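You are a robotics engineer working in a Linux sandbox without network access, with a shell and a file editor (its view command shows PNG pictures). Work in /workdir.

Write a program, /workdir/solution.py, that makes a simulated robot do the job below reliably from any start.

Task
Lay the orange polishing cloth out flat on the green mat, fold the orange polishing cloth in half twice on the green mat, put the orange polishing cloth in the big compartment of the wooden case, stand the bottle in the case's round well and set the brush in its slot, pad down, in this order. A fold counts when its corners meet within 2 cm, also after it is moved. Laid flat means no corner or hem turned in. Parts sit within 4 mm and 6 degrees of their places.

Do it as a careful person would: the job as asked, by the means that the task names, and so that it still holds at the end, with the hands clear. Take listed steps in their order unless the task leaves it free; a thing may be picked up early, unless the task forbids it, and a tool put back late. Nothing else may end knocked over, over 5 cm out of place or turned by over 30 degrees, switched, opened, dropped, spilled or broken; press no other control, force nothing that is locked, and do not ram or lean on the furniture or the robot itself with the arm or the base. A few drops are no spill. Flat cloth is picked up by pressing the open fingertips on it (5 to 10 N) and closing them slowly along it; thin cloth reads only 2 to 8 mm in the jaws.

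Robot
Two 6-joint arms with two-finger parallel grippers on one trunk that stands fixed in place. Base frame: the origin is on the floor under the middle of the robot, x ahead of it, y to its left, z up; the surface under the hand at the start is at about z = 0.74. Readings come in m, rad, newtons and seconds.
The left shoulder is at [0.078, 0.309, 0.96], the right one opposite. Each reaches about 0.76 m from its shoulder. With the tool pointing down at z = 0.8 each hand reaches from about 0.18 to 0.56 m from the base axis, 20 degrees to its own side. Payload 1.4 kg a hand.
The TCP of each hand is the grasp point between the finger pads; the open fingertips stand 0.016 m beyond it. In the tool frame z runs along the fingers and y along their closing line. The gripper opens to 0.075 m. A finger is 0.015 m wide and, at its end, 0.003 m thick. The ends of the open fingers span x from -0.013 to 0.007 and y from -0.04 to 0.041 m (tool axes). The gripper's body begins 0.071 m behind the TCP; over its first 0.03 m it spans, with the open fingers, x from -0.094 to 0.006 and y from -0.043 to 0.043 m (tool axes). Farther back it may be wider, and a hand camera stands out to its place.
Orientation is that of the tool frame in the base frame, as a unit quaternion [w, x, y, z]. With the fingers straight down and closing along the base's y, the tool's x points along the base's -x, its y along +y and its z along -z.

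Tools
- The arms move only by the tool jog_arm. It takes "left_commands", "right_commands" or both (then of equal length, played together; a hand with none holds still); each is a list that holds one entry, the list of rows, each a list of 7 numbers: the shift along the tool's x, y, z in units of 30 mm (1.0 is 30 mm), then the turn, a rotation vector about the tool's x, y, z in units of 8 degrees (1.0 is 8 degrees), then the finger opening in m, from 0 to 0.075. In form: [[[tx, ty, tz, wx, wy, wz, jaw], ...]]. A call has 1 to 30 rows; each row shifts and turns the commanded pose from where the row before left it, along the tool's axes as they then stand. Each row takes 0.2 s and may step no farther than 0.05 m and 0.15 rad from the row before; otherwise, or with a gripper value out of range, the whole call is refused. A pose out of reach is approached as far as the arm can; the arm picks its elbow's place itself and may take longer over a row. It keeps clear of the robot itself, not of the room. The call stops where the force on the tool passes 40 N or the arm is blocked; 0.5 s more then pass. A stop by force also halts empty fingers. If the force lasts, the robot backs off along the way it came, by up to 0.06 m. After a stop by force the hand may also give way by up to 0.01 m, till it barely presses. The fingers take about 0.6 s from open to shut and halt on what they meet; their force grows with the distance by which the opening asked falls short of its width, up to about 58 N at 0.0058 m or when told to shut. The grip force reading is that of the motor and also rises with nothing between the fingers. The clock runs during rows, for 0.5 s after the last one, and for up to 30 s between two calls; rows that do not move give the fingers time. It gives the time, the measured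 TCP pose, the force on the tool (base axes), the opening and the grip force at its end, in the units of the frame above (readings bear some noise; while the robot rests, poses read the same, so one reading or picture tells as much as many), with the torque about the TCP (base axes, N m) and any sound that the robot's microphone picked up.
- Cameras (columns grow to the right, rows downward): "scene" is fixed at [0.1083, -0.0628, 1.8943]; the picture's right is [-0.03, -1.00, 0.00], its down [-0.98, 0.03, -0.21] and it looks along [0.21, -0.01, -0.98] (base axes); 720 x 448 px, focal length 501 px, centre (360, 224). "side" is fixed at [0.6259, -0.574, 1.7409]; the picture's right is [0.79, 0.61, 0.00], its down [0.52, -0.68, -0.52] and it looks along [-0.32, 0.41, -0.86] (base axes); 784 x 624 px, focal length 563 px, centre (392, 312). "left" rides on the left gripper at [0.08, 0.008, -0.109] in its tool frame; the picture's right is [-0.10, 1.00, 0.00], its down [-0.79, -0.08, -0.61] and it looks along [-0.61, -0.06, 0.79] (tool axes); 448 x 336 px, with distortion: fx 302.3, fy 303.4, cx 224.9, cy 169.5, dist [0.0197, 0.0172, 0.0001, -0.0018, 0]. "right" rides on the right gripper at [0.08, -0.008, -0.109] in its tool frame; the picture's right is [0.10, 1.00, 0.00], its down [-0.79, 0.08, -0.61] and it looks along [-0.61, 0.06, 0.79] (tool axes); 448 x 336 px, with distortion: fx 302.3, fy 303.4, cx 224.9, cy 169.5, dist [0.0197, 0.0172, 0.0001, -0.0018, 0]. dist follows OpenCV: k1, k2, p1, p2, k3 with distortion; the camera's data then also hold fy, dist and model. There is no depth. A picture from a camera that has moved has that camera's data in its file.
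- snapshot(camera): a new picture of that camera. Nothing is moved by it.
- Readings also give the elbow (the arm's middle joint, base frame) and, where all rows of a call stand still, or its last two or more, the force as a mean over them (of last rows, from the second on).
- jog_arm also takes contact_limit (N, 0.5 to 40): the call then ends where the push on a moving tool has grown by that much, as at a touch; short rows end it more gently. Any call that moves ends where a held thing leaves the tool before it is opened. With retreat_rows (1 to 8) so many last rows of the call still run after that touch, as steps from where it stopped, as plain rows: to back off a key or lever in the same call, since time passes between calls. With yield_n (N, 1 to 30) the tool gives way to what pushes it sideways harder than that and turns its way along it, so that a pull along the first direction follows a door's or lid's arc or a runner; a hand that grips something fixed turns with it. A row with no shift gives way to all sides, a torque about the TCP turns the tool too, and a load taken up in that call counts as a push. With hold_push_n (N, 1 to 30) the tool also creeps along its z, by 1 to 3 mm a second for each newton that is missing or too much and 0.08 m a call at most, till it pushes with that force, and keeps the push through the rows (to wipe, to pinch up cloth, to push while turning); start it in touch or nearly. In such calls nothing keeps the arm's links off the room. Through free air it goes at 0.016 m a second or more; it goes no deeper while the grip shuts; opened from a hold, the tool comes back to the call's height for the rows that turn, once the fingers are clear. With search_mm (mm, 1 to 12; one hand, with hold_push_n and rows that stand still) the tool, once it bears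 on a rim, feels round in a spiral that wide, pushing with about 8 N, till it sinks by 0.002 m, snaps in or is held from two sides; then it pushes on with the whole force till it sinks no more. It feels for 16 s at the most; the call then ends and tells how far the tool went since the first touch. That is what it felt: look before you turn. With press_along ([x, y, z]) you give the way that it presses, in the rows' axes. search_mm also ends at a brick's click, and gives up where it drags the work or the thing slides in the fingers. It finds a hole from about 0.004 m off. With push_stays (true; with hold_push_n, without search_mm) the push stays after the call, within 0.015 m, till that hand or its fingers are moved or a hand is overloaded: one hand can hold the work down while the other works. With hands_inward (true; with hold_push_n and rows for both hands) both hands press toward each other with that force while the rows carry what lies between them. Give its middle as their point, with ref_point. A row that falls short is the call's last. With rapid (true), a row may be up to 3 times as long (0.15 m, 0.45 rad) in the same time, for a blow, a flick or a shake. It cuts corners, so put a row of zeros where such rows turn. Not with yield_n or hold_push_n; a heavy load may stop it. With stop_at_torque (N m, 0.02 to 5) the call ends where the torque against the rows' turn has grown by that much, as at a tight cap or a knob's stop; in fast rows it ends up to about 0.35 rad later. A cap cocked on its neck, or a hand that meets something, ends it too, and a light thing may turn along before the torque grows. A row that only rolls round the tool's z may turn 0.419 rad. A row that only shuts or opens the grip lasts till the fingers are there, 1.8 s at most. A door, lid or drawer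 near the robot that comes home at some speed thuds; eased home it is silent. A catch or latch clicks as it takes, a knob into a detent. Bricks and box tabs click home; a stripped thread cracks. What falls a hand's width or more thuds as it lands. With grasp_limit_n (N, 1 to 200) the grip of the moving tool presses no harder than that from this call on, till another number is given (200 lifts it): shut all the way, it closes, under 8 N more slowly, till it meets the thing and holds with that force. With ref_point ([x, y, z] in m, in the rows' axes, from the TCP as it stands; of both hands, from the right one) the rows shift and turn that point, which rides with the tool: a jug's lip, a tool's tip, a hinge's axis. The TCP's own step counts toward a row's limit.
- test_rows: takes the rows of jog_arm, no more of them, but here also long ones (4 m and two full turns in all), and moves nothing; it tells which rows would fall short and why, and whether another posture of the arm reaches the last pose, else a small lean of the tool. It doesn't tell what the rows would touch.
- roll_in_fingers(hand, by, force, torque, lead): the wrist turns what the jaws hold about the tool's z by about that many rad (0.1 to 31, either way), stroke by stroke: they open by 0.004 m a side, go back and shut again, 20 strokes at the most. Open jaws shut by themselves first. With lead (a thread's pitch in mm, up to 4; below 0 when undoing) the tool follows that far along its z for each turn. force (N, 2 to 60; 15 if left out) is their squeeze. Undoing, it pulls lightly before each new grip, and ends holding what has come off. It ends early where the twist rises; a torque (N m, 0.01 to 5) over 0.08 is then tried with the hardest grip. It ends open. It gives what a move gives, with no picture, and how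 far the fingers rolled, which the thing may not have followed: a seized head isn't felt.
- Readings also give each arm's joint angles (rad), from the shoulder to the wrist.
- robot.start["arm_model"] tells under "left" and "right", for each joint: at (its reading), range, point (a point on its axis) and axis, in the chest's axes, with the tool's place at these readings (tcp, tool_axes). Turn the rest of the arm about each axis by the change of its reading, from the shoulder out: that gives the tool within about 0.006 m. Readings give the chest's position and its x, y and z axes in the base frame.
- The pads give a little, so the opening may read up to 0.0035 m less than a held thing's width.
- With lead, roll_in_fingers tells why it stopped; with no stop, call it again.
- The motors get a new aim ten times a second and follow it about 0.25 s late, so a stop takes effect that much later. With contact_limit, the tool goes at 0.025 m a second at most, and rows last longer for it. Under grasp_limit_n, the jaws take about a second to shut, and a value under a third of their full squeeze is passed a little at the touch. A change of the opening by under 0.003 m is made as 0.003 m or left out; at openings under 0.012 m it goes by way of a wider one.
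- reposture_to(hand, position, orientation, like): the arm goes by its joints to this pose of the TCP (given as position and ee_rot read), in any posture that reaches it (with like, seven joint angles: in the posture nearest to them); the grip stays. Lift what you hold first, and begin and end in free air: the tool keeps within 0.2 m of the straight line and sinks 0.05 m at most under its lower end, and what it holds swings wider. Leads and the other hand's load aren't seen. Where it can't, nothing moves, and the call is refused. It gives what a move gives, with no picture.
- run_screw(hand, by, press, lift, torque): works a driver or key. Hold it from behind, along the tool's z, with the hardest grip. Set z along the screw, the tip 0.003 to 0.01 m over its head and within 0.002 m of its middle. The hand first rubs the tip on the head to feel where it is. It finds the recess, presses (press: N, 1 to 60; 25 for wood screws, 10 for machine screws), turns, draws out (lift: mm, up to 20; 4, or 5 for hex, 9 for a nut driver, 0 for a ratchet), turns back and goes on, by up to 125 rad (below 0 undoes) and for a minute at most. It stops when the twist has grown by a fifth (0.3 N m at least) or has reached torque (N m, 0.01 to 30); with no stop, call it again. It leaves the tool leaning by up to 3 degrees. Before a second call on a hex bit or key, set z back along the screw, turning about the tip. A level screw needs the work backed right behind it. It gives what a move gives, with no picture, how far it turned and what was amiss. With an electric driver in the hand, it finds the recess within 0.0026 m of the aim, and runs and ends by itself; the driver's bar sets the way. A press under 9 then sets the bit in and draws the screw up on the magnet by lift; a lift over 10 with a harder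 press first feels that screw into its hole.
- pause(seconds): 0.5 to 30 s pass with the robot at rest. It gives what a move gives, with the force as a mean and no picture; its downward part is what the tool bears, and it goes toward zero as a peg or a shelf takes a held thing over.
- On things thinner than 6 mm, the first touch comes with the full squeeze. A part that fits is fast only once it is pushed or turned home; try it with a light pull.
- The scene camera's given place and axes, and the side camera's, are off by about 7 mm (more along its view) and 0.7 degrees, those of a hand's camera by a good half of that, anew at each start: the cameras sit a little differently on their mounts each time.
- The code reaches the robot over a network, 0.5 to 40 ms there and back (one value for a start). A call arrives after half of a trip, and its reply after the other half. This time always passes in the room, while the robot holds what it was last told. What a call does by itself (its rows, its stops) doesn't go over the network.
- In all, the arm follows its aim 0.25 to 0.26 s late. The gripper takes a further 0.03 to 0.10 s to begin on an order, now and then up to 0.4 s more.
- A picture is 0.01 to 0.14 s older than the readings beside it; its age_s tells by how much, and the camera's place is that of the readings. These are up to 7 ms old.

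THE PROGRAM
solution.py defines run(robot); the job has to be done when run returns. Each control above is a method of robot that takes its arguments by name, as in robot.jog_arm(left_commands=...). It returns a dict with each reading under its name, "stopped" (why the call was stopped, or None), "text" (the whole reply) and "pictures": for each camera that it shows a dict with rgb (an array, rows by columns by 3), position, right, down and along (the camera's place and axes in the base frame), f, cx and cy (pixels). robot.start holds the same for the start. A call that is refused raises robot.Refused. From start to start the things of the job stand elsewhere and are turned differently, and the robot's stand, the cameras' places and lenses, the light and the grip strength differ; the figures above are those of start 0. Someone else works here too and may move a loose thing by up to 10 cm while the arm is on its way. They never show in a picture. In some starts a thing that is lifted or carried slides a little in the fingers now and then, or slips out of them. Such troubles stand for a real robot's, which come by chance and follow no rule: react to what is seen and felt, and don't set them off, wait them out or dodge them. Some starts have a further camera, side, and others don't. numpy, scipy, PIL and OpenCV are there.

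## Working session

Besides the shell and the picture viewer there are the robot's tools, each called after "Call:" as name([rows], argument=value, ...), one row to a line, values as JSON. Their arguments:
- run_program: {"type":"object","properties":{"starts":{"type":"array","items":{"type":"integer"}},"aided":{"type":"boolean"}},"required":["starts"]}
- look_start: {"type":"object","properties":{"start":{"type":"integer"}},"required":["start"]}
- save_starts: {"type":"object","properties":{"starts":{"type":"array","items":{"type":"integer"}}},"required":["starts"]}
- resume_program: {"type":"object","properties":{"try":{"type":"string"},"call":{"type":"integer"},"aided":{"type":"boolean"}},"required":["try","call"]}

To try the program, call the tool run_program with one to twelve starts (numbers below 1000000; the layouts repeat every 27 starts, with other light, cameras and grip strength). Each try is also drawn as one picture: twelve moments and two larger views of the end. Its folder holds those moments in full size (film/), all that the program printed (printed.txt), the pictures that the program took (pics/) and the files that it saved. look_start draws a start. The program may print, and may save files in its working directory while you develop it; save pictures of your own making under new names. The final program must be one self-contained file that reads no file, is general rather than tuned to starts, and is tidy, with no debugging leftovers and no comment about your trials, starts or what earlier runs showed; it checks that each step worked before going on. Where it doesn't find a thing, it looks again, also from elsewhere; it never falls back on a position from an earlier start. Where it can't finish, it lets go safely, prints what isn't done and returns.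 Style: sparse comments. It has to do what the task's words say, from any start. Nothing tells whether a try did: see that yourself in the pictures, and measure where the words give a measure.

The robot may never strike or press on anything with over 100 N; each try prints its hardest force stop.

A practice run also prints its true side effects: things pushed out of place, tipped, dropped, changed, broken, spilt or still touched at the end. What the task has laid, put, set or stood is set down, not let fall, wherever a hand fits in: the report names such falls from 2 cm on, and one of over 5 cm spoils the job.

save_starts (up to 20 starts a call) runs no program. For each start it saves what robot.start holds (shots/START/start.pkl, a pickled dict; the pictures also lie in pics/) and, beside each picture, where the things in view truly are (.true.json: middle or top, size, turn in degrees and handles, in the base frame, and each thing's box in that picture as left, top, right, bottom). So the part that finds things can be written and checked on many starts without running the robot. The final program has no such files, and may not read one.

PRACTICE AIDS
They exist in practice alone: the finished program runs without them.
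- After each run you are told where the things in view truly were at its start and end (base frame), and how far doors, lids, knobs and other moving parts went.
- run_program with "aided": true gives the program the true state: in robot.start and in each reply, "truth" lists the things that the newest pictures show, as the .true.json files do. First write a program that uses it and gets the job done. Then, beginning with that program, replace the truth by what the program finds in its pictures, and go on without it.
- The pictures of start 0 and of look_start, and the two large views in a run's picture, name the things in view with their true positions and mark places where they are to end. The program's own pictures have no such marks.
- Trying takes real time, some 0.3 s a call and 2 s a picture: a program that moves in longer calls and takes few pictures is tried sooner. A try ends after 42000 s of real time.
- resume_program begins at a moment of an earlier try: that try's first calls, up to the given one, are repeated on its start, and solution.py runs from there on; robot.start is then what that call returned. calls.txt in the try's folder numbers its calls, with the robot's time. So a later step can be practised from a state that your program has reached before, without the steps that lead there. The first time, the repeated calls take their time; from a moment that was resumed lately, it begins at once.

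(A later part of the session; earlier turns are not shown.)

```bash
cd /workdir && cat src/d_spread.py && wc src/*.py | tail -100 | head -5; ls src | head -120 | tr '\n' ' '
```

```text
# ---------------------------------------------------------------- spreading the cloth

HEM = 0.008
ONE_LAYER = 0.0025


def survey(rig, arms=()):
    views = rig.overview() + [rig.look(arm) for arm in arms]
    shape = Shape(views, Grid(rig.mat.point(0, -0.1), 0.48, 0.0015), rig.obstacles)
    keep(rig, 'survey', views)  # DEV
    return shape


def search(rig):
    """Looks for the cloth with the fixed cameras, then with each hand; None if the left hand has fetched it."""
    spots = ((rig.right, (0, -0.3)), (rig.right, (-0.15, -0.1)), (rig.right, (0.15, -0.4)), (rig.left, (-0.15, 0.1)),
             (rig.left, (0.15, 0.2)), (rig.left, (0, 0.5)))
    shape = survey(rig)
    if shape.area < 0.003 and fetch(rig):
        return None
    for arm, spot in spots:
        if shape.area > 0.001:
            return shape
        xy = rig.mat.point(*spot)
        shape = Shape([inspect(rig, arm, at(xy), 0.25)], Grid(xy, 0.3, 0.0015), rig.obstacles)
        rig.park()
    raise Failed("the cloth is not to be seen")


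def lane(rig):
    """Where across the mat both arms work best."""
    return np.clip(-rig.mat.centre[1], -0.035, 0.035)


def inside(xy, inward, closing, gap):
    """The spot nearest to a corner at which both open fingertips stand on the cloth."""
    sides = [way(heading(inward) + turn) for turn in (-np.pi / 4, np.pi / 4)]
    return xy + sum(u * (HEM + 0.003 * abs(cross(u, closing)) + gap / 2 * abs(u @ closing)) for u in sides)


def closer(rig, arm, xy, inward, within=0.015):
    """The corner near `xy` as the hand's camera shows it, or None if there is no cloth there."""
    view = rig.look(arm)
    close = Shape([view], Grid(xy, 0.09, 0.0007), rig.obstacles)
    keep(rig, 'close', [view], xy=xy, corner=True)  # DEV
    if close.area < 0.001 or np.linalg.norm(close.ring - xy, axis=1).min() > 0.04:
        return None
    for c in close.corners:
        if norm(c.xy - xy) < within and c.known > 0.5 and c.blunt < 0.01:
            return c.xy, c.inward
    return close.ring[np.argmin(np.linalg.norm(close.ring - xy, axis=1))], inward


def take(rig, corners, gap=GAP, slack=0.7, single=False):
    """Each arm pinches its corner (xy, inward, turn), the ridge being turned from the corner's middle line."""
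    depth = dict.fromkeys(corners, 0.0)

    def places(arms):
        found = {}
        for arm in arms:
            xy, inward, turn = corners[arm]
            xy, ridge = xy + depth[arm] * inward, heading(inward) + turn
            spot = inside(xy, inward, way(ridge + np.pi / 2), gap)
            R = pinch_tool(rig, arm, spot, ridge, slack, 0.3 * (len(corners) - 1))
            R = pinch_tool(rig, arm, spot, ridge, 1.5, 0.3) if R is None else R
            if R is None:
                print('   no tool', arm.side, mm(xy - rig.mat.centre))  # DEV
                return None
            found[arm] = inside(xy, inward, R[:2, 1], gap), R
            arm.body = wrap(heading(inward) - facing(R))
        return found

    corners = dict(corners)
    for attempt in range(3):
        arms = [arm for arm in corners if not arm.holding]
        plan = places(arms)
        if plan is None or not hover(rig, {arm: ((xy + corners[arm][0]) / 2, R) for arm, (xy, R) in plan.items()}, gap):
            return False
        for arm in arms:
            seen = closer(rig, arm, *corners[arm][:2])
            if seen is None:
                print('   not there')  # DEV
                return False
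            corners[arm] = (*seen, corners[arm][2])
        plan = places(arms)
        if plan is None:
            return False
        if pinch(rig, plan, gap) is None:
            return False
        for arm in arms: d = np.linalg.norm(_data[-1]['own'][:, :2] - corners[arm][0], axis=1); print('   take', arm.side, mm(corners[arm][0] - rig.mat.centre), 'c%d miss %d' % (d.argmin(), 1000 * d.min()), 'body %.1f tilt %.2f gap %d' % (arm.body, np.arccos(-plan[arm][1][2, 2]), gap * 1000), 'w %d' % (arm.width * 1e4))  # DEV
        again = [arm for arm in arms if not arm.holding or single and attempt < 2 and arm.width > ONE_LAYER]
        if not again:
            return True
        gap = min(gap + 0.01 * any(not arm.holding for arm in again), 0.06)
        for arm in again:
            depth[arm] += 0.02 * bool(arm.holding)
        let_go(rig, again, gap)
    return False


def release(rig, arms):
    let_go(rig, arms)
    rig.park(*arms)


def put_down(rig):
    """Lowers whatever cloth the hands hold to the mat before they let go."""
    arms = [arm for arm in rig.arms if arm.holding]
    if arms:
        middle = np.mean([tip(arm)[:2] for arm in arms], 0)
        shift = rig.mat.point(*np.clip(rig.mat.local(middle), (-0.08, -0.3), (0.1, 0.08))) - middle
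        carry(rig, {arm: [[*(tip(arm)[:2] + shift), height, facing(arm.aim[1])] for height in (tip(arm)[2], 0.015)]
                    for arm in arms})
    release(rig, rig.arms)


def trail(rig, arm, length):
    """Lets the cloth hang from one hand and draws it out on the table, its tail towards the other arm."""
    mat, s = rig.mat, arm.sign
    start = mat.point(-0.09, -0.12 * s + (s < 0) * 0.03)
    start[1] = np.clip(start[1], -0.18, 0.06)
    along = unit([np.interp(mat.centre[0], (0.5, 0.575), (0.42, 0.42 if s > 0 else 0.1)), 0.9 * s])
    yaw = heading(-along) - arm.body
    carry(rig, {arm: [[*(tip(arm)[:2] + start) / 2, 0.28, yaw], [*start, 0.35, yaw]]}, rest=1)
    shake(rig, [arm], (0, 0, -0.08))
    carry(rig, {arm: [[*(start + along * 0.12), length - 0.04, yaw],
                      [*(start + along * (length + 0.07)), 0.035 + 0.015 * s, yaw]]}, speed=0.15, least=0.45, skew=0.6)


def sweep(rig, span, path, inward, **options):
    """Takes both hands abreast through waypoints (x on the mat, height)."""
    paths = {arm: [[*rig.mat.point(x, lane(rig) + arm.sign * span / 2), height, -arm.sign * inward - arm.body]
                   for x, height in path] for arm in rig.arms}

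    def room(leaning):
        return min(apart({arm: reach(rig, arm, w[:2], w[2], w[3], *leaning) for arm, w in zip(paths, stop)})
                   for stop in zip(*paths.values()))

    leanings = (0.4, 0), (0.45, 0.4), (0.5, 0.8), (0.7, 0.4), (0.8, 0.8)
    least, skew = next((leaning for leaning in leanings if room(leaning) > 0.025), None) or max(leanings, key=room)
    carry(rig, paths, least=least, skew=skew, **options)


def between(rig):
    return norm((tip(rig.left) - tip(rig.right))[:2])


def shake(rig, arms, jerk):
    rig.send({arm: [((arm.command[0] + k * np.array(jerk), arm.command[1]), 0) for k in (1, 0, 1, 0, 1, 0, 0, 0)]
              for arm in arms}, rapid=True)


def hang(rig, longest, x, inward):
    """Lifts the cloth and parts the hands till it is taut between them; returns their span."""
    span = min(between(rig), longest)
    sweep(rig, span, [(0.0, 0.22)], inward, rest=1)
    while span < longest + 0.02 and span - between(rig) < 0.02:
        span += 0.02
        sweep(rig, span, [(0.0, 0.22)], inward, rest=1)
    span = min(between(rig) - 0.006, longest)
    sweep(rig, span, [(x, 0.24)], inward, rest=1)
    shake(rig, rig.arms, (-0.09 * np.sign(x), 0, 0))
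    say(rig, '  hang %.3f of %.3f' % (between(rig), span))  # DEV
    return span


def lay_away(rig, inward):
    """Draws the cloth down on the mat away from the robot, which brings its lowest corners to the front."""
    span = hang(rig, 0.3, -0.14, inward)
    sweep(rig, span, [(-0.05, 0.165), (min(0.085, 0.59 - rig.mat.centre[0]), 0.015)], inward, speed=0.15)


def lay_flat(rig):
    """Draws the cloth towards the robot till its near hem hangs over the table's edge, where it falls open."""
    inward = np.pi / 4
    span = hang(rig, 0.238, 0.12, inward)
    sweep(rig, span, [(0.02, 0.165), (-0.08, 0.08)], inward, speed=0.15)
    sweep(rig, span, [(-0.12, 0.05), (rig.edge, 0.04), (rig.edge - 0.01, 0.015)], inward, speed=0.15)
    shape = survey(rig, rig.arms)
    lying = np.where(shape.mask, rig.mat.local(shape.grid.xy)[..., 0] - rig.edge, 0).max(0)
    say(rig, '  lying %d' % (1e3 * np.median(lying[lying > 0]) if lying.any() else 0))  # DEV
    if (lying > 0.66 * SIDE).sum() <= (lying > 0).sum() / 2:
        lay_away(rig, inward)
    release(rig, rig.arms)


def draw_up(rig, shape):
    """Drags the cloth by its far corners from the table's edge to the middle of the mat."""
    corners = shape.box()[0]
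    half = np.array([SIDE, min(norm(corners[1, 1] - corners[1, -1]) + 0.008, SIDE)]) / 2
    with suppress(Setback):
        drag_corners(rig, corners, half, (1, 1), (1, -1))
    release(rig, rig.arms)
    return survey(rig)


def corner_goal(rig, half, key):
    centre = np.interp(norm(rig.mat.centre - rig.left.base), (0.58, 0.62), (-0.007, -0.016)), lane(rig)
    return rig.mat.point(*(centre + (half + 0.002) * np.array(key)))


def drag_corners(rig, corners, half, *keys):
    stroke(rig, {arm: (corners[key] - 0.014 * np.array(key), corner_goal(rig, half, key) - 0.014 * np.array(key))
                 for arm, key in zip(rig.arms, keys)})


def first_hold(rig, shape, tried):
    for c, arm in product(shape.corners, (rig.right, rig.left)):
        fresh = all(norm(c.xy - xy) > 0.015 for xy in tried)
        if fresh and c.known > 0.5 and pinch_tool(rig, arm, c.xy + 0.03 * c.inward, heading(c.inward)) is not None:
            tried.append(c.xy)
            return take(rig, {arm: (c.xy, c.inward, 0)}, 0.042)
    tried.clear()
    return False


def take_top(rig, arms, xy, floor=0.0):
    """Pinches the cloth away from its rim, where the upper layer comes up alone."""
    for arm in arms:
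        pose = reach(rig, arm, xy, floor, arm.bearing(xy), 0.1)
        if arm.margin(pose) > 0.05 and pose[1][2, 2] < -0.7:
            arm.body = 0.0
            rig.swing({arm: reach(rig, arm, xy, 0.09, arm.bearing(xy), np.arccos(-pose[1][2, 2]))}, jaw=0.04)
            return pinch(rig, {arm: (xy, pose[1])}, 0.04, 5.0, floor + 0.003, 0.02)
    return False


def take_tail(rig, holder):
    """The free hand takes the corner that is farthest from the other one's hold."""
    length = 0.27
    for _ in range(3):
        trail(rig, holder, length)
        shape, grip = survey(rig), tip(holder)[:2]
        must(shape.area > 0.001, "the cloth is hidden")
        far = np.linalg.norm(shape.ring - grip, axis=1)
        say(rig, 'trail %s far %.3f' % (holder.side, far.max()))  # DEV
        if far.max() < 0.17:
            break
        tails = [(c.xy, c.inward) for c in shape.corners if norm(c.xy - grip) > far.max() - 0.03]
        xy, inward = tails[0] if tails else (shape.ring[np.argmax(far)], shape.inward[np.argmax(far)])
        if take(rig, {rig.other(holder): (xy, inward, 0)}, 0.04):
            return True
        release(rig, [rig.other(holder)])
        length = np.clip(far.max() - 0.015, 0.19, 0.3)
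    return False


def open_out(rig, holder):
    """The holder changes over to a corner next to the other hand's; the cloth is then laid down by these two."""
    lay_away(rig, np.pi / 2)
    holder, free = rig.other(holder), holder
    let_go(rig, [free])
    peer(rig, free, rig.mat.point(0, lane(rig)))
    shape, grip = survey(rig, [free]), tip(holder)[:2]
    say(rig, 'folded')  # DEV
    print('   corners', [(mm(c.xy - rig.mat.centre), mm(norm(c.xy - grip)), round(float(c.cost), 1), round(float(max(u @ unit(grip - c.xy) for u in c.sides)), 2), 'T' if np.linalg.norm(own(rig)[:, :2] - c.xy, axis=1).min() < 0.01 else '') for c in shape.corners[:3]])  # DEV
    c = next((c for c in shape.corners if 0.14 < norm(c.xy - grip) < 0.26 and c.xy[0] < grip[0] - 0.07), None)
    if c and take(rig, {free: (c.xy, c.inward, np.pi / 4 * np.sign(cross(c.inward, grip - c.xy)))}, single=True):
        lay_flat(rig)


def peer(rig, arm, xy):
    """Turns the hand's camera on this place from the arm's own side, clear of the other hand."""
    for tilt in (0.0, 0.15, 0.3, 0.45):
        R = tool(arm.bearing(xy) - 0.5 * arm.sign, tilt)
        pose = at(xy) - R @ (arm.lens + 0.33 * unit([-0.6, 0, 0.8])), R
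        if arm.margin(pose) > 0.05 and clear(rig, pose) and apart({arm: pose, rig.other(arm): rig.other(arm).aim}) > 0.04:
            return rig.swing({arm: pose})
    return rig.park(arm)


def stretch(rig, shape):
    """Drags the corners, two opposite ones at a time, to where those of the flat cloth belong."""
    done, misfits = None, []
    for _ in range(4):
        misfits.append(shape.misfit(FLAT)[2])
        corners, _ = shape.box()
        moves = {key: corner_goal(rig, SIDE / 2, key) - xy for key, xy in corners.items()}
        say(rig, '  stretch misfit %d moves %d' % (1000 * shape.misfit(FLAT, 0.004)[2], 1000 * max(map(norm, moves.values()))))  # DEV
        if done and is_flat(rig, shape) or len(misfits) > 2 and misfits[-1] > 0.6 * misfits[-3]:
            break
        done = -done if done else max((1, -1), key=lambda k: moves[-k, 1] @ [-k, 1] + moves[k, -1] @ [k, -1])
        drag_corners(rig, corners, SIDE / 2, (-done, 1), (done, -1))
        shape = survey(rig)
        must(shape.area > 0.5 * SIDE ** 2, "the cloth has been rumpled")
    return shape


def is_flat(rig, shape):
    centre, yaw, misfit = shape.misfit(FLAT, rig.curl)
    return (misfit < 0.0065 and abs(yaw - rig.mat.yaw) < 0.12 and abs(rig.mat.local(centre)[1] - lane(rig)) < 0.02
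            and (np.abs(rig.mat.local(shape.ring)) < MAT_HALF).all() and shape.chamfer(FLAT) < 0.007 + rig.curl)


def relay(rig, shape, turn_over=False):
    """Takes a half spread cloth by its near edge and lays it anew."""
    corners, _ = shape.box()
    ahead = heading(corners[-1, 1] - corners[-1, -1]) - np.pi / 2
    say(rig, 'relay %d' % turn_over)  # DEV
    taken = take(rig, {arm: (corners[-1, arm.sign], way(ahead - arm.sign * np.pi / 4), -arm.sign * np.pi / 4)
                       for arm in rig.arms}, slack=0.6)
    if taken and turn_over:
        lay_away(rig, np.pi / 4)
        release(rig, rig.arms)
    elif taken:
        lay_flat(rig)
    return taken


def spread(rig, layered):
    """Works the cloth open till it lies flat. If it keeps tucking a corner under, it is turned over."""
    tried, relays, trails, strokes, turned = [], 0, 0, 0, False
    for _ in range(60):
        try:
            holder = next((arm for arm in rig.arms if arm.holding), None)
            if holder and trails < 3:
                release(rig, [rig.other(holder)])
                relays, trails, strokes, turned = 0, trails + 1, 0, False
                layered = not take_tail(rig, holder)
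                if not layered:
                    open_out(rig, holder)
                    continue
            put_down(rig)
            trails, shape = 0, search(rig)
            if shape is None:
                continue
            local = rig.mat.local(shape.ring)
            hung = local[:, 0].min() < rig.edge + 0.008 and np.abs(local[:, 1]).max() < 0.25
            if hung:
                say(rig, 'over1')  # DEV
                shape = draw_up(rig, shape)
                must(shape.area > 0.001, "the cloth is hidden")
            say(rig, 'free area %.2f stray %d' % (shape.area / SIDE ** 2, 1000 * shape.box()[1]))  # DEV
            if shape.area > 0.9 * SIDE ** 2 and shape.box()[1] < 0.02 and strokes < 2:
                strokes += 1
                shape = stretch(rig, shape)
            strokes = 0
            if is_flat(rig, shape):
                return shape
            if not turned and shape.misfit(FLAT, 0.02)[2] < 0.009:
                rig.curl, relays = min(rig.curl + 0.003, 0.012), 0
                turned = relay(rig, shape, turn_over=True)
            elif shape.area > 0.6 * SIDE ** 2 and relays < 2 + 2 * (shape.area > 0.92 * SIDE ** 2):
                turned = relays == 2
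                relays += 1 if relay(rig, shape, turned) else 2
            elif not (layered and take_top(rig, rig.arms[::-1], shape.deepest())):
                release(rig, rig.arms)
                layered = not first_hold(rig, survey(rig) if layered else shape, tried)
        except Setback as setback:
            print("Trying again:", setback)
    raise Failed("the cloth would not lie flat")
   353   2117  16115 src/d_spread.py
   111    775   6867 src/dev.py
   283   2008  14991 src/e_fold.py
    47    275   2406 src/exp1.py
    36    220   1694 src/exp10.py
a_core.py b_hands.py c_see.py d_spread.py dev.py e_fold.py exp1.py exp10.py exp11.py exp12.py exp13.py exp14.py exp15.py exp16.py exp17.py exp18.py exp19.py exp2.py exp20.py exp21.py exp22.py exp23.py exp24.py exp25.py exp26.py exp27.py exp28.py exp29.py exp3.py exp30.py exp31.py exp32.py exp33.py exp34.py exp35.py exp36.py exp37.py exp38.py exp4.py exp40.py exp41.py exp42.py exp43.py exp44.py exp45.py exp46.py exp47.py exp48.py exp49.py exp5.py exp50.py exp51.py exp52.py exp53.py exp54.py exp55.py exp56.py exp57.py exp58.py exp59.py exp6.py exp60.py exp61.py exp62.py exp63.py exp64.py exp65.py exp66.py exp7.py exp70.py exp71.py exp72.py exp73.py exp74.py exp75.py exp76.py exp77.py exp78.py exp79.py exp8.py exp80.py exp81.py exp82.py exp83.py exp84.py exp85.py exp86.py exp87.py exp88.py exp9.py exp_cal.py f_things.py full.py g_stow.py h_run.py k.py kin0.py old_fold.py x_book.py x_flip.py x_trial.py x_util.py 
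```

```bash
cd /workdir && python3 tools/rounds.py '195_*' && cat tools/fp.py && cat src/dev.py
```

```text
195_start2 
     a.24@53
     R:c2~48/w22 =57 ~57 t26@70 L:c0~0/w23 <72 =76 ~76 h27 fo@93 R:c1~5/w22 <86 =83 ~84 h20 ly193 a1.03@129
     m2 m3 FLAT@136,202s
195_start4 
     a.26@53
     R:c2~1/w23 =52 ~54 t21@70 L:c1~36/w8 <54 =55 ~55 h29 fo@96 =52 ~52 t45@105 R:c0~15/w18 <49 =48 ~62 h29 fo@125 notoolL[-48,-210] =60 ~58 t24@135 L:c2~3/w21 <75 =78 ~79 h29 fo@160 R:c3~11/w31 R:c3~14/w26 R:c3~17/w23 <49 =47 ~46 h13 ly53 <46 =47 ~46 h13 a.31@212
     R:c1~18/w23 =52 ~50 t20@229 L:c2~27/w28 <65 =66 ~68 h16 fo@250 R:c0~9/w23 <53 =59 ~58 h23 ly55 <63 =64 ~65 h23 a.36@286
     R:c3~0/w0 R:c3~5/w21 =55 ~55 t17@311 notoolL[42,8] =52
195_start9 
     a.30@53
     R:c0~2/w28 =55 ~55 t25@71 L:c2~1/w23 <69 =70 ~72 h25 fo@94 R:c1~18/w20 <81 =78 ~78 h18 ly194 a1.02@130
     rl L:c2~4/w23 R:c1~0/w23 <85 =84 ~85 h23 ly188 a1.04@167
     m12 m12 m13 rl L:c2~1/w17 R:c1~3/w20 <85 =84 ~85 h23 ly184 a1.04@218
     m12 m11 {a move was cut short} a1.04@235
     m11 m11 m13 rl L:c2~1/w20 R:c1~1/w23 <85 =85 ~85 h23 ly186 a1.04@286
     m11 m10 m11 rl L:c2~1/w23 R:c1~4/w20
195_start10 
     a.27@53
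     R:c0~8/w19 =56 ~58 t26@71 L:c2~0/w23 <69 =73 ~75 h26 fo@93 R:c1~2/w23 <88 =87 ~89 h19 ly201 a1.04@129
     m5 m4 FLAT@136,203s
195_start12 
     a.25@53
     R:c0~8/w30 =59 ~57 t24@71 L:c2~1/w23 <66 =67 ~68 h24 fo@93 R:c1~8/w23 <75 =74 ~74 h19 ly176 a1.02@129
     m6 m3 FLAT@136,202s
195_start27 
     a.26@53
     R:c2~76/w28 =51 ~51 t27@70 L:c0~2/w25 <69 =71 ~70 h26 fo@92 R:c1~3/w19 <82 =80 ~83 h20 ly201 a1.02@128
     m14 m11 m11 FLIP L:c0~1/w22 R:c1~0/w22 <87 =87 ~87 h23 a.92@165
     m20 m26 m22 rl L:c3~13/w19 R:c2~1/w22 <86 =85 ~86 h22 ly189 a1.04@216
     m4 m4 FLAT@223,332s
195_start28 
     a.26@53
     R:c2~3/w22 =58 ~58 t29@70 L:c0~5/w23 <74 =75 ~75 h29 fo@92 R:c3~2/w18 <81 =81 ~83 h22 ly183 a1.03@129
     m5 m5 FLAT@136,186s
195_start30 
     a.25@53
     R:c2~71/w26 =56 ~55 t25@70 L:c0~3/w21 <68 =71 ~72 h26 fo@93 =59 ~59 t32@102 R:c2~2/w21 <78 =78 ~78 h29 fo@123 L:c3~1/w18 <80 =80 ~82 h21 ly193 a1.03@160
     m3 m3 FLAT@167,235s
195_start34 
     a.38@53
     R:c3~1/w16 =35 ~36 t24@70 L:c1~8/w16 <51 =48 ~49 h24 fo@93 R:c0~14/w16 <63 =59 ~59 h17 ly176 a1.02@129
     m10 m5 m4 FLAT@143,198s
195_start35 
     a.36@53
     R:c2~0/w20 =61 ~63 t31@70 L:c0~0/w23 <77 =79 ~79 h30 fo@91 R:c3~1/w20 <84 =84 ~85 h20 ly202 a1.04@129
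     m3 m4 FLAT@136,197s
195_start47 
     a.22@53
     R:c0~2/w21 =56 ~55 t29@71 L:c2~1/w23 <74 =75 ~76 h28 fo@93 R:c3~1/w28 R:c3~5/w28 R:c3~18/w28 <50 =47 ~46 h12 ly16 <47 =46 ~45 h12 a.28@145
     R:c0~4/w35 =51 ~50 t29@162 L:c2~1/w23 <67 =68 ~69 h27 fo@184 R:c1~14/w21 <73 =73 ~74 h18 ly164 <75 =76 ~76 h18 a.63@221
     rl L:c3~0/w23 R:c0~4/w18 <82 =81 ~82 h21 ly179 a1.03@260
     m5 m4 FLAT@267,398s
195_start48 
     a.25@53
     R:c0~12/w25 =45 ~45 t23@71 L:c2~0/w22 <64 =68 ~70 h25 fo@94 =71 ~66 t28@104 R:c0~27/w28 <68 =71 ~74 h28 fo@126 =61 ~60 t29@136 L:c2~3/w25 <70 =72 ~75 h28 fo@158 R:c1~1/w19 <62 =62 ~62 h21 ly76 <64 =66 ~65 h21 a.28@200
     R:c1~65/w19 =54 ~54 t23@217 L:c3~17/w19 <63 =67 ~65 h23 fo@242 =41 ~40 t23@253 R:c1~68/w19 <58 =60 ~59 h22 fo@275 L:c2~3/w22 <69 =67 ~68 h20 ly148 <70 =71 ~72 h20 a.25@313
    
import sys; sys.path.insert(0,'/workdir/tools')
from lib import *
import os
# fp.py labels cols W run:lo:hi ... : hand pictures and plan views with the true corners
labs,cols,W=sys.argv[1].split(','),int(sys.argv[2]),int(sys.argv[3]); Hh=W*3//4; ims=[]
C=[(255,0,0),(255,255,255),(0,0,0),(255,0,255)]
for a in sys.argv[4:]:
    d,*rg=a.split(':'); lo,hi=map(int,rg) if rg else (0,9999)
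    for dd in sorted(glob.glob('/workdir/runs/%s'%d)):
      for r in recs(dd,*labs):
        if not lo<=r['n']<=hi: continue
        vs=[mk(v) for v in r['views']]
        if vs[0].rgb.shape[0]==336:
            im=cv2.resize(vs[0].rgb,(W,Hh),interpolation=cv2.INTER_AREA if W<448 else cv2.INTER_CUBIC); P=vs[0].project(r['own'])*W/448
        else:
            c=np.array(r['truth']['orange polishing cloth']['centre']); v=min(vs,key=lambda v:norm(c-v.pos)/v.K[0,0])
            k=W/(float(os.environ.get('S',0.3))*v.K[0,0]/norm(c-v.pos)); u=v.project(c[None])[0]
            M=np.array([[k,0,W/2-k*u[0]],[0,k,Hh/2-k*u[1]]]); im=cv2.warpAffine(v.rgb,M,(W,Hh),flags=cv2.INTER_CUBIC); P=v.project(r['own'])@M[:,:2].T+M[:,2]
        im=im[...,::-1].copy()
        for p,c in zip(P,C): cv2.circle(im,tuple(int(x) for x in np.clip(p,-999,999)),2,c,-1)
        cv2.putText(im,'%s %d'%(r['run'],r['n']),(3,12),0,0.4,(255,255,255),1); ims.append(im)
      while len(ims)%int(os.environ.get('G',cols)): ims.append(ims[0]*0)
sheet(ims,cols)


# ---- DEV
import pickle, base64, time as _time
np.set_printoptions(precision=3, suppress=True, linewidth=170)
import builtins
def print(*a, **k):
    with open('log.txt', 'a') as f: builtins.print(*a, file=f, **k)
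LIMIT = 600
class Spy:
    def __init__(s, robot):
        s.r = robot; s.start = robot.start; s.Refused = robot.Refused; s.truth = {}; s.n = 0; s.t = 0
        s.note(robot.start)
    def note(s, r):
        for x in r.get('truth', []): s.truth[x['name']] = x
        s.t = r.get('time', s.t)
    def __getattr__(s, k):
        def f(**kw):
            if s.t > LIMIT: raise Failed('dev limit')
            r = getattr(s.r, k)(**kw); s.n += 1; s.note(r)
            if k == 'jog_arm':
                for l in r['text'].split('\n'):
                    if 'out of reach' in l: print('   !', s.n, l[:170])
                if r['stopped'] and 'contact_limit' not in kw: print('   ! stopped', s.n, r['stopped'][11:90], [f.name for f in __import__('traceback').extract_stack()][-5:-2], r['left_wrist_force'], r['right_wrist_force'], r['left_position'], r['right_position'])
            return r
        return f
def tru(rig, P):
    P = np.array(P, float); m = np.array(rig.robot.truth['green mat']['top'])
    P[..., :2] = (P[..., :2] - m[:2]) @ rig.mat.R[:2, :2].T + rig.mat.centre
    return P
def own(rig): return tru(rig, rig.robot.truth['orange polishing cloth']['own_corners'])
def mm(v): return np.round(np.asarray(v) * 1000).astype(int).tolist()
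_states = {}
def checkpoint(rig, **extra):
    _states[rig.robot.n] = dict(mat=(rig.mat.centre, rig.mat.yaw), fixed=rig.fixed, wood=rig.wood, obstacles=rig.obstacles, case=rig.case and (rig.case.p, rig.case.R), extra=extra, truth=dict(rig.robot.truth),
        arms=[(a.error, a.command, a.jaw, a.holding, a.body) for a in rig.arms])
    pickle.dump(_states, open('state.pkl', 'wb'))
def say(rig, what, look=False, **extra):
    if look: keep(rig, what, rig.overview()[::-1])
    checkpoint(rig, **extra)
    t = rig.robot.truth.get('orange polishing cloth')
    if t is None or what in ('over', 'stowed', 'cal'): print('[%d %.0fs] %s' % (rig.robot.n, rig.robot.t, what)); return
    print('[%d %.0fs] %s open %.2f top %d' % (rig.robot.n, rig.robot.t, what, t['lies_open'], 1000 * (t['top_z'] - TABLE)),
          str(mm(own(rig) - at(rig.mat.centre))).replace(' ', ''), 'w', mm([a.width * 10 for a in rig.arms]))
    if t['top_z'] < 0.7: raise Failed('fell')
def begin(robot):
    rig = Rig(Spy(robot))
    if RESUME:
        now = np.r_[rig.left.reading[0], rig.right.reading[0]]
        def off(z):
            a, b = z[1]['truth'].get('orange polishing cloth'), rig.robot.truth.get('orange polishing cloth')
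            return norm(np.r_[z[1]['arms'][0][1][0], z[1]['arms'][1][1][0]] - now) + (norm(np.array(a['own_corners']) - b['own_corners']) if b else 0)
        n, s = min(pickle.loads(base64.b64decode(RESUME)), key=off)
        if 'orange polishing cloth' not in rig.robot.truth:
            rig.robot.snapshot(camera='scene'); n, s = min(pickle.loads(base64.b64decode(RESUME)), key=off); n += 1
        rig.mat = Mat(*s['mat']); rig.fixed = s['fixed']; rig.robot.n = n
        rig.robot.truth = {**s['truth'], **rig.robot.truth}
        for a, z in zip(rig.arms, s['arms']): a.error, a.command, a.jaw, a.holding, a.body = z
        for a in rig.arms: a.error = np.r_[a.error, 0, 0, 0][:20]; a.holding *= not (a.holding < 0.001 and a.width > 0.015)
        rig.wood, rig.obstacles = s['wood'], s['obstacles']
        rig.extra = s['extra']; rig.edge = -0.185
        if s.get('case'): rig.case = Case(*s['case'])
        if not any(a.holding for a in rig.arms) and all(tip(a)[2] > 0.15 for a in rig.arms):
            for a in rig.arms: a.astray = True; a.command = a.nominal(rig.home(a))
            rig.park()
    else:
        rig.calibrate(); say(rig, 'cal')
    return rig
real_run = run
def spreadof(rig):
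    c = own(rig); return '%d/%d' % (mm(np.linalg.norm(c[:, None, :2] - c[:, :2], axis=2).max()), mm(np.linalg.norm(c[:, None] - c, axis=2).max()))
def run(robot):
    try: main(robot)
    except Exception:
        import traceback; print('EXC', traceback.format_exc().strip().split('\n')[-1], [(f.name, f.lineno) for f in traceback.extract_tb(__import__('sys').exc_info()[2])][1:-2])
_data = []; _moved = []
def keep(rig, label, views, **extra):
    t = rig.robot.truth.get('orange polishing cloth')
    _data.append(dict(label=label, n=rig.robot.n, views=[dict(v.__dict__) for v in views], mat=(rig.mat.centre, rig.mat.yaw), own=own(rig) if t else None,
                      truth=dict(rig.robot.truth), tips=[tip(a) if a.holding else None for a in rig.arms], **extra))
    pickle.dump(_data[-1], open('d%03d.pkl' % len(_data), 'wb'))
def tell(rig, what, thing, view=None):
    name = {'Bottle': 'cleaner bottle', 'Brush': 'record brush', 'Case': 'wooden case'}[type(thing).__name__]
    t = rig.robot.truth.get(name)
    if view is not None: keep(rig, what, [view], thing=(type(thing).__name__, thing.p, thing.R))
    if t is None: print('  [%d] %s %s' % (rig.robot.n, what, name), mm(thing.p), 's%.2f' % thing.score); return
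    c = thing.p + thing.R[:, 2] * {'Bottle': 0.049, 'Brush': 0.015, 'Case': 0.018}[type(thing).__name__]
    T = tru(rig, t['centre'])
    cs = rig.robot.truth.get('wooden case')
    print('  [%d] %-9s %-6s err %s s%.2f tilt %.1f/%s yaw %.1f/%s' % (rig.robot.n, what, name.split()[-1], np.round((c - T) * 1000, 1), thing.score, np.degrees(np.arccos(min(1, thing.R[2, 2]))), t['tilt'],
          np.degrees(heading(thing.R[:, 0]) - rig.mat.yaw), t['yaw'] + 90), 'in case', mm(np.array(t['centre']) - [*cs['centre'][:2], TABLE]) if cs else '')
def shot(rig, arm, label): keep(rig, label, [rig.look(arm)])
def all3(rig, label, third='side'):
    for cam in (rig.left, rig.right, third if third in rig.fixed else 'scene'): shot(rig, cam, label)
def closeups(rig, what):
    rig.park(); views = rig.overview()[::-1]
    c = at(tru(rig, rig.robot.truth['orange polishing cloth']['centre']))
    keep(rig, what, views + [inspect(rig, rig.left, c, 0.17)])
    rig.park(); say(rig, what)

def rel(rig, name, yaw, cam=None):
    shot(rig, cam or rig.right, 'f'); checkpoint(rig); c = own(rig); Rz = rot([0, 0, yaw])
    c = c[getattr(rig, 'order', [0, 1, 2, 3])]
    print('  [%d] %-6s' % (rig.robot.n, name), spreadof(rig), str(mm(((c[1:] - c[0]) @ Rz))).replace(' ', ''), 'b', mm([*rig.mat.local(c[0]), c[0, 2] - TABLE]))
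def ordered(rig):
    c = rig.mat.local(own(rig)); c -= c.mean(0)
    rig.order = [int(np.argmax(c @ k)) for k in ((1, 1), (-1, 1), (-1, -1), (1, -1))]
def gauge(rig, what):
    if not rig.robot.truth: return
    rig.robot.snapshot(camera='side' if 'side' in rig.fixed else 'scene'); c = own(rig)
    print('   gauge', what, '%d' % (100 * np.linalg.norm(c[:, None] - c, axis=2).sum() / 2 / 1.708), 'low', mm(c[:, 2].min() - TABLE))
```

```bash
cd /workdir && cat src/b_hands.py
```

```text
# ---------------------------------------------------------------- fingertips on the table

POINT = np.array([0.005, 0, TIP])
HULL = np.array([[0.115, 0.03, -0.085], [0.115, -0.03, -0.085], [-0.094, 0.043, -0.071],
                 [-0.094, -0.043, -0.071], [0.006, 0.043, -0.071], [0.006, -0.043, -0.071]])
BALLS = np.array([[-0.01, 0, -0.035, 0.028], [-0.045, 0, -0.1, 0.055], [-0.045, 0, -0.165, 0.067],
                  [-0.05, 0, -0.23, 0.065], [0.085, 0, -0.11, 0.035]])
ROLL = 1.8
GAP = 0.046
LIGHT = 0.3


def tipped(xy, height, R):
    """The pose that puts the fingertips at this place."""
    return at(xy, height) - R @ POINT, R


def tip(arm):
    p, R = arm.pose
    return p + R @ POINT - at([0, 0])


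def facing(R):
    """The yaw of an orientation, whatever its lean."""
    axis = np.cross(R[:, 2], -UP)
    upright = rot(unit(axis) * np.arctan2(norm(axis), -R[2, 2])) @ R
    return heading(-upright[:, 0])


def clearance(rig, pose):
    """How far the gripper's body and camera keep off the table, the things on it and the trunk."""
    p, R = pose
    hull = p + HULL @ R.T - at([0, 0])
    gaps = hull[:, 2]
    for centre, half, top in rig.obstacles:
        gaps = np.minimum(gaps, np.maximum((np.abs(hull[:, :2] - centre) - half).max(1) - 0.012, hull[:, 2] - top))
    wrist, lens = p + R @ WRIST, p + R @ BALLS[4, :3]
    return np.array([gaps.min() - 0.008, max(wrist[0] - 0.22, wrist[2] - 1.03),
                     max(lens[0] - 0.2, lens[2] - 0.93, abs(lens[1]) - 0.38)])


def clear(rig, pose):
    return clearance(rig, pose).min() > 0


def apart(poses):
    """The gap between the two hands."""
    sets = []
    for arm, (p, R) in poses.items():
        pivots = arm.chain(arm.joints((p, R))[0])[1]
        sets.append((np.vstack([p + BALLS[:, :3] @ R.T, pivots[3], (pivots[2] + pivots[3]) / 2]),
                     np.r_[BALLS[:, 3], 0.053, 0.045]))
    (a, ra), (b, rb) = sets
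    return (np.linalg.norm(a[:, None] - b, axis=2) - ra[:, None] - rb).min()


def rollable(arm, xy, yaw):
    return arm.bearing(xy) + np.clip(wrap(yaw - arm.bearing(xy)), -ROLL, ROLL)


def reach(rig, arm, xy, height, yaw, least=0.0, skew=0.0):
    """Fingertips at this place, leaning by `least` or as much more as is needed; `skew` keeps the wrist to its side."""
    out = arm.bearing(xy) - arm.sign * skew
    axis = np.array([np.sin(out), -np.cos(out), 0])
    upright, best = tool(rollable(arm, xy, yaw)), None
    for tilt in np.r_[np.arange(least, 1.45, 0.04), np.arange(least - 0.04, -0.6, -0.04)]:
        pose = tipped(xy, height, rot(tilt * axis) @ upright)
        margin = arm.margin(pose) if clear(rig, pose) else -9
        if margin > 0.12:
            return pose
        if best is None or margin > best[0]:
            best = margin, pose
    return best[1]


def nearest(rig, arm, xy, height, R, beside=None):
    """Fingertips at this place, the tool turned from R no more than joints, trunk and the other hand's pose demand."""
    ideal = tipped(xy, height, R)
    shift, turned = arm.nominal(ideal)[0] - ideal[0], arm.nominal(ideal)[1]

    def misses(change):
        pose = tipped(xy, height, rot(change) @ R)
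        room = apart({arm: pose, rig.other(arm): beside}) - 0.03 if beside else 0
        slack = arm.joints((pose[0] + shift, rot(change) @ turned))[1] - 0.12
        return np.r_[change * [1, 1, 1.5], 15 * np.minimum(np.r_[slack, 6 * clearance(rig, pose), 6 * room], 0)]

    return tipped(xy, height, rot(least_squares(misses, np.zeros(3), xtol=1e-3).x) @ R)


def carry(rig, paths, speed=0.2, least=0.3, skew=0.0, **options):
    """Takes fingertips through waypoints (x, y, height, yaw); `least` and `skew` hold for both hands, or come in pairs."""
    least, skew = (dict(zip(rig.arms, np.broadcast_to(value, 2))) for value in (least, skew))
    last = {arm: np.r_[arm.aim[0] + arm.aim[1] @ POINT - at([0, 0]), facing(arm.aim[1])] for arm in paths}
    tilt = {arm: np.arccos(min(1, -arm.aim[1][2, 2])) for arm in paths}
    goals = {arm: [] for arm in paths}
    for i in range(max(len(path) for path in paths.values())):
        ends = {arm: np.array(path[min(i, len(path) - 1)], float) for arm, path in paths.items()}
        for arm in paths:
            for w in (last[arm], ends[arm]):
                w[3] = rollable(arm, w, w[3])
        count = max(max(norm(ends[a][:3] - last[a][:3]) / (0.2 * speed), abs(ends[a][3] - last[a][3]) / 0.11)
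                    for a in paths)
        count = max(1, int(np.ceil(count)))
        for arm, k in product(paths, range(count)):
            w = last[arm] + (ends[arm] - last[arm]) * (k + 1) / count
            tilt[arm] += np.clip(least[arm] - tilt[arm], -0.07, 0.07)
            goals[arm].append(reach(rig, arm, w[:2], w[2], w[3], tilt[arm], skew[arm]))
        last = ends
    return rig.move(goals, speed=0.21, **options)


def pinch_tool(rig, arm, xy, ridge, slack=0.7, least=0.0, beside=None, flips=(0, np.pi)):
    """An orientation that sets both fingertips down, about `ridge` running between them, or None."""
    out, other = arm.bearing(xy), rig.other(arm)
    options = product(flips, np.linspace(-slack, slack, 2 * int(slack / 0.1) + 1), np.arange(least, 0.66, 0.05))
    options = sorted(options, key=lambda o: 2 * abs(o[1]) + 1.2 * o[2] + 0.3 * abs(wrap(ridge + o[0] + o[1] - out)))
    for (margin, room), (flip, turn, tilt) in product(((0.1, 0.04), (0.1, 0.015), (0.04, 0.015)), options):
        yaw = ridge + flip + turn
        if abs(wrap(yaw - out)) < ROLL + 0.15 * (len(flips) == 1):
            R = tool(yaw, tilt * np.sign(np.cos(yaw - out)))
            low = tipped(xy, 0, R)
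            if (arm.margin(low) > margin and arm.margin(tipped(xy, 0.03, R)) > margin - 0.02 and clear(rig, low)
                    and apart({arm: low, other: beside or other.aim}) > room):
                return R
    return None


def hover(rig, places, gap, height=0.07):
    """Holds each hand over its place so that its camera has the place in sight."""
    poses = {}
    for arm, (xy, R) in places.items():
        sight = R @ unit([-0.36, 0, 1])
        p = at(xy) - R @ arm.lens
        poses[arm] = p + sight * (TABLE + height - (p + R @ POINT)[2]) / sight[2], R
        if arm.margin(poses[arm]) < 0.02 or not clear(rig, poses[arm]):
            poses[arm] = reach(rig, arm, xy, height, facing(R), np.arccos(min(1, -R[2, 2])))
    return rig.swing(poses, jaw=gap)


def pinch(rig, places, gap=GAP, push=6.0, floor=0.0, ease=0.0):
    """Each arm presses its open fingertips on the cloth at its (xy, orientation) and shuts them.
    At the opening `ease` they stop pressing: the ridge then stands, and stays in their middle."""
    def bear(steps):
        rig.send({arm: [(arm.pressing(tipped(xy, floor, R), force), jaw) for force, jaw in steps]
                  for arm, (xy, R) in places.items()})

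    down = {arm: [tipped(xy, floor + h, R) for h in (0.03, 0.008)] for arm, (xy, R) in places.items()}
    if not rig.move(down, speed=0.12, jaw=gap):
        return None
    bear([(force, gap) for force in np.linspace(0, push, 4)])
    if ease:
        bear([(push, jaw) for jaw in np.linspace(gap, ease, int((gap - ease) / 0.005) + 1)[1:]] + [(LIGHT, ease)] * 3)
        bear([(LIGHT, jaw) for jaw in np.linspace(ease, 0, 5)[1:]])
    else:
        rig.grip(list(places), 0, 4)
    rig.move({arm: tipped(xy, floor + 0.015, R) for arm, (xy, R) in places.items()}, speed=0.1)
    return all([clasps(arm) for arm in places])


def clasps(arm):
    """Whether there is cloth in the shut jaws; if so, each move from now on watches that it stays."""
    arm.holding = 0.0007 if arm.width > 0.0007 else 0.0
    return bool(arm.holding)


def unclasp(rig, arms, gap):
    for arm in arms:
        arm.holding = 0.0
    rig.grip(arms, gap, 2)


def back_off(rig, arms):
    """Draws each hand back along its fingers and up."""
    poses = {arm: arm.aim for arm in arms if tip(arm)[2] < 0.13}
    if poses:
        rig.swing({arm: (p - 0.04 * R[:, 2] + UP * max(0.01, 0.06 - tip(arm)[2]), R) for arm, (p, R) in poses.items()})


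def let_go(rig, arms, gap=0.025):
    unclasp(rig, arms, gap)
    back_off(rig, arms)


def iron(rig, places, gap=GAP + 0.004, shift=(0, 0), push=2.5):
    """Undoes a pinch: the fingertips bear lightly on the cloth and spread it as they open."""
    rig.move({arm: tipped(xy, 0.006, R) for arm, (xy, R) in places.items()}, speed=0.1)
    for arm in places:
        arm.holding = 0.0
    rig.send({arm: [(arm.pressing(tipped(xy + t * np.array(shift), 0, R), push), t * gap)
                    for t in (0, 0, 0.25, 0.5, 0.75, 1, 1)] for arm, (xy, R) in places.items()})
    rig.move({arm: [tipped(xy + shift, h, R) for h in (0.01, 0.04)] for arm, (xy, R) in places.items()}, speed=0.12)


def stroke(rig, strokes):
    """Each arm sets its shut fingertips on the cloth and drags it along its (from, to)."""
    def along(arm, share, height):
        start, end = strokes[arm]
        return nearest(rig, arm, start + (end - start) * share, height, tools[arm])

    tools = {}
    for arm, (start, end) in strokes.items():
        far = max(start, end, key=lambda xy: norm(xy - arm.base))
        yaw = arm.bearing(far) - 1.5 * arm.sign * (norm(far - arm.base) > 0.57)
        tools[arm] = reach(rig, arm, far, 0.01, yaw, 0.3)[1]
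    above = {arm: reach(rig, arm, strokes[arm][0], 0.06, facing(R), np.arccos(-R[2, 2])) for arm, R in tools.items()}
    stages = above, *({arm: along(arm, share, 0) for arm in tools} for share in (0, 1))
    must(min(map(apart, stages)) > 0.015, "there is no room for both hands")
    must(rig.swing(above, jaw=0))
    must(rig.move({arm: [along(arm, 0, height) for height in (0.03, 0.006)] for arm in tools}, speed=0.12))
    count = 1 + int(max(norm(end - start) for start, end in strokes.values()) / 0.01)
    shares = np.r_[0, 0, np.arange(1, count + 1) / count, 1]
    must(rig.send({arm: [(arm.pressing(along(arm, t, 0), 3.0), 0) for t in shares] for arm in tools}))
    rig.move({arm: [along(arm, 1, height) for height in (0.01, 0.03)] for arm in tools}, speed=0.12)
    rig.park()
```

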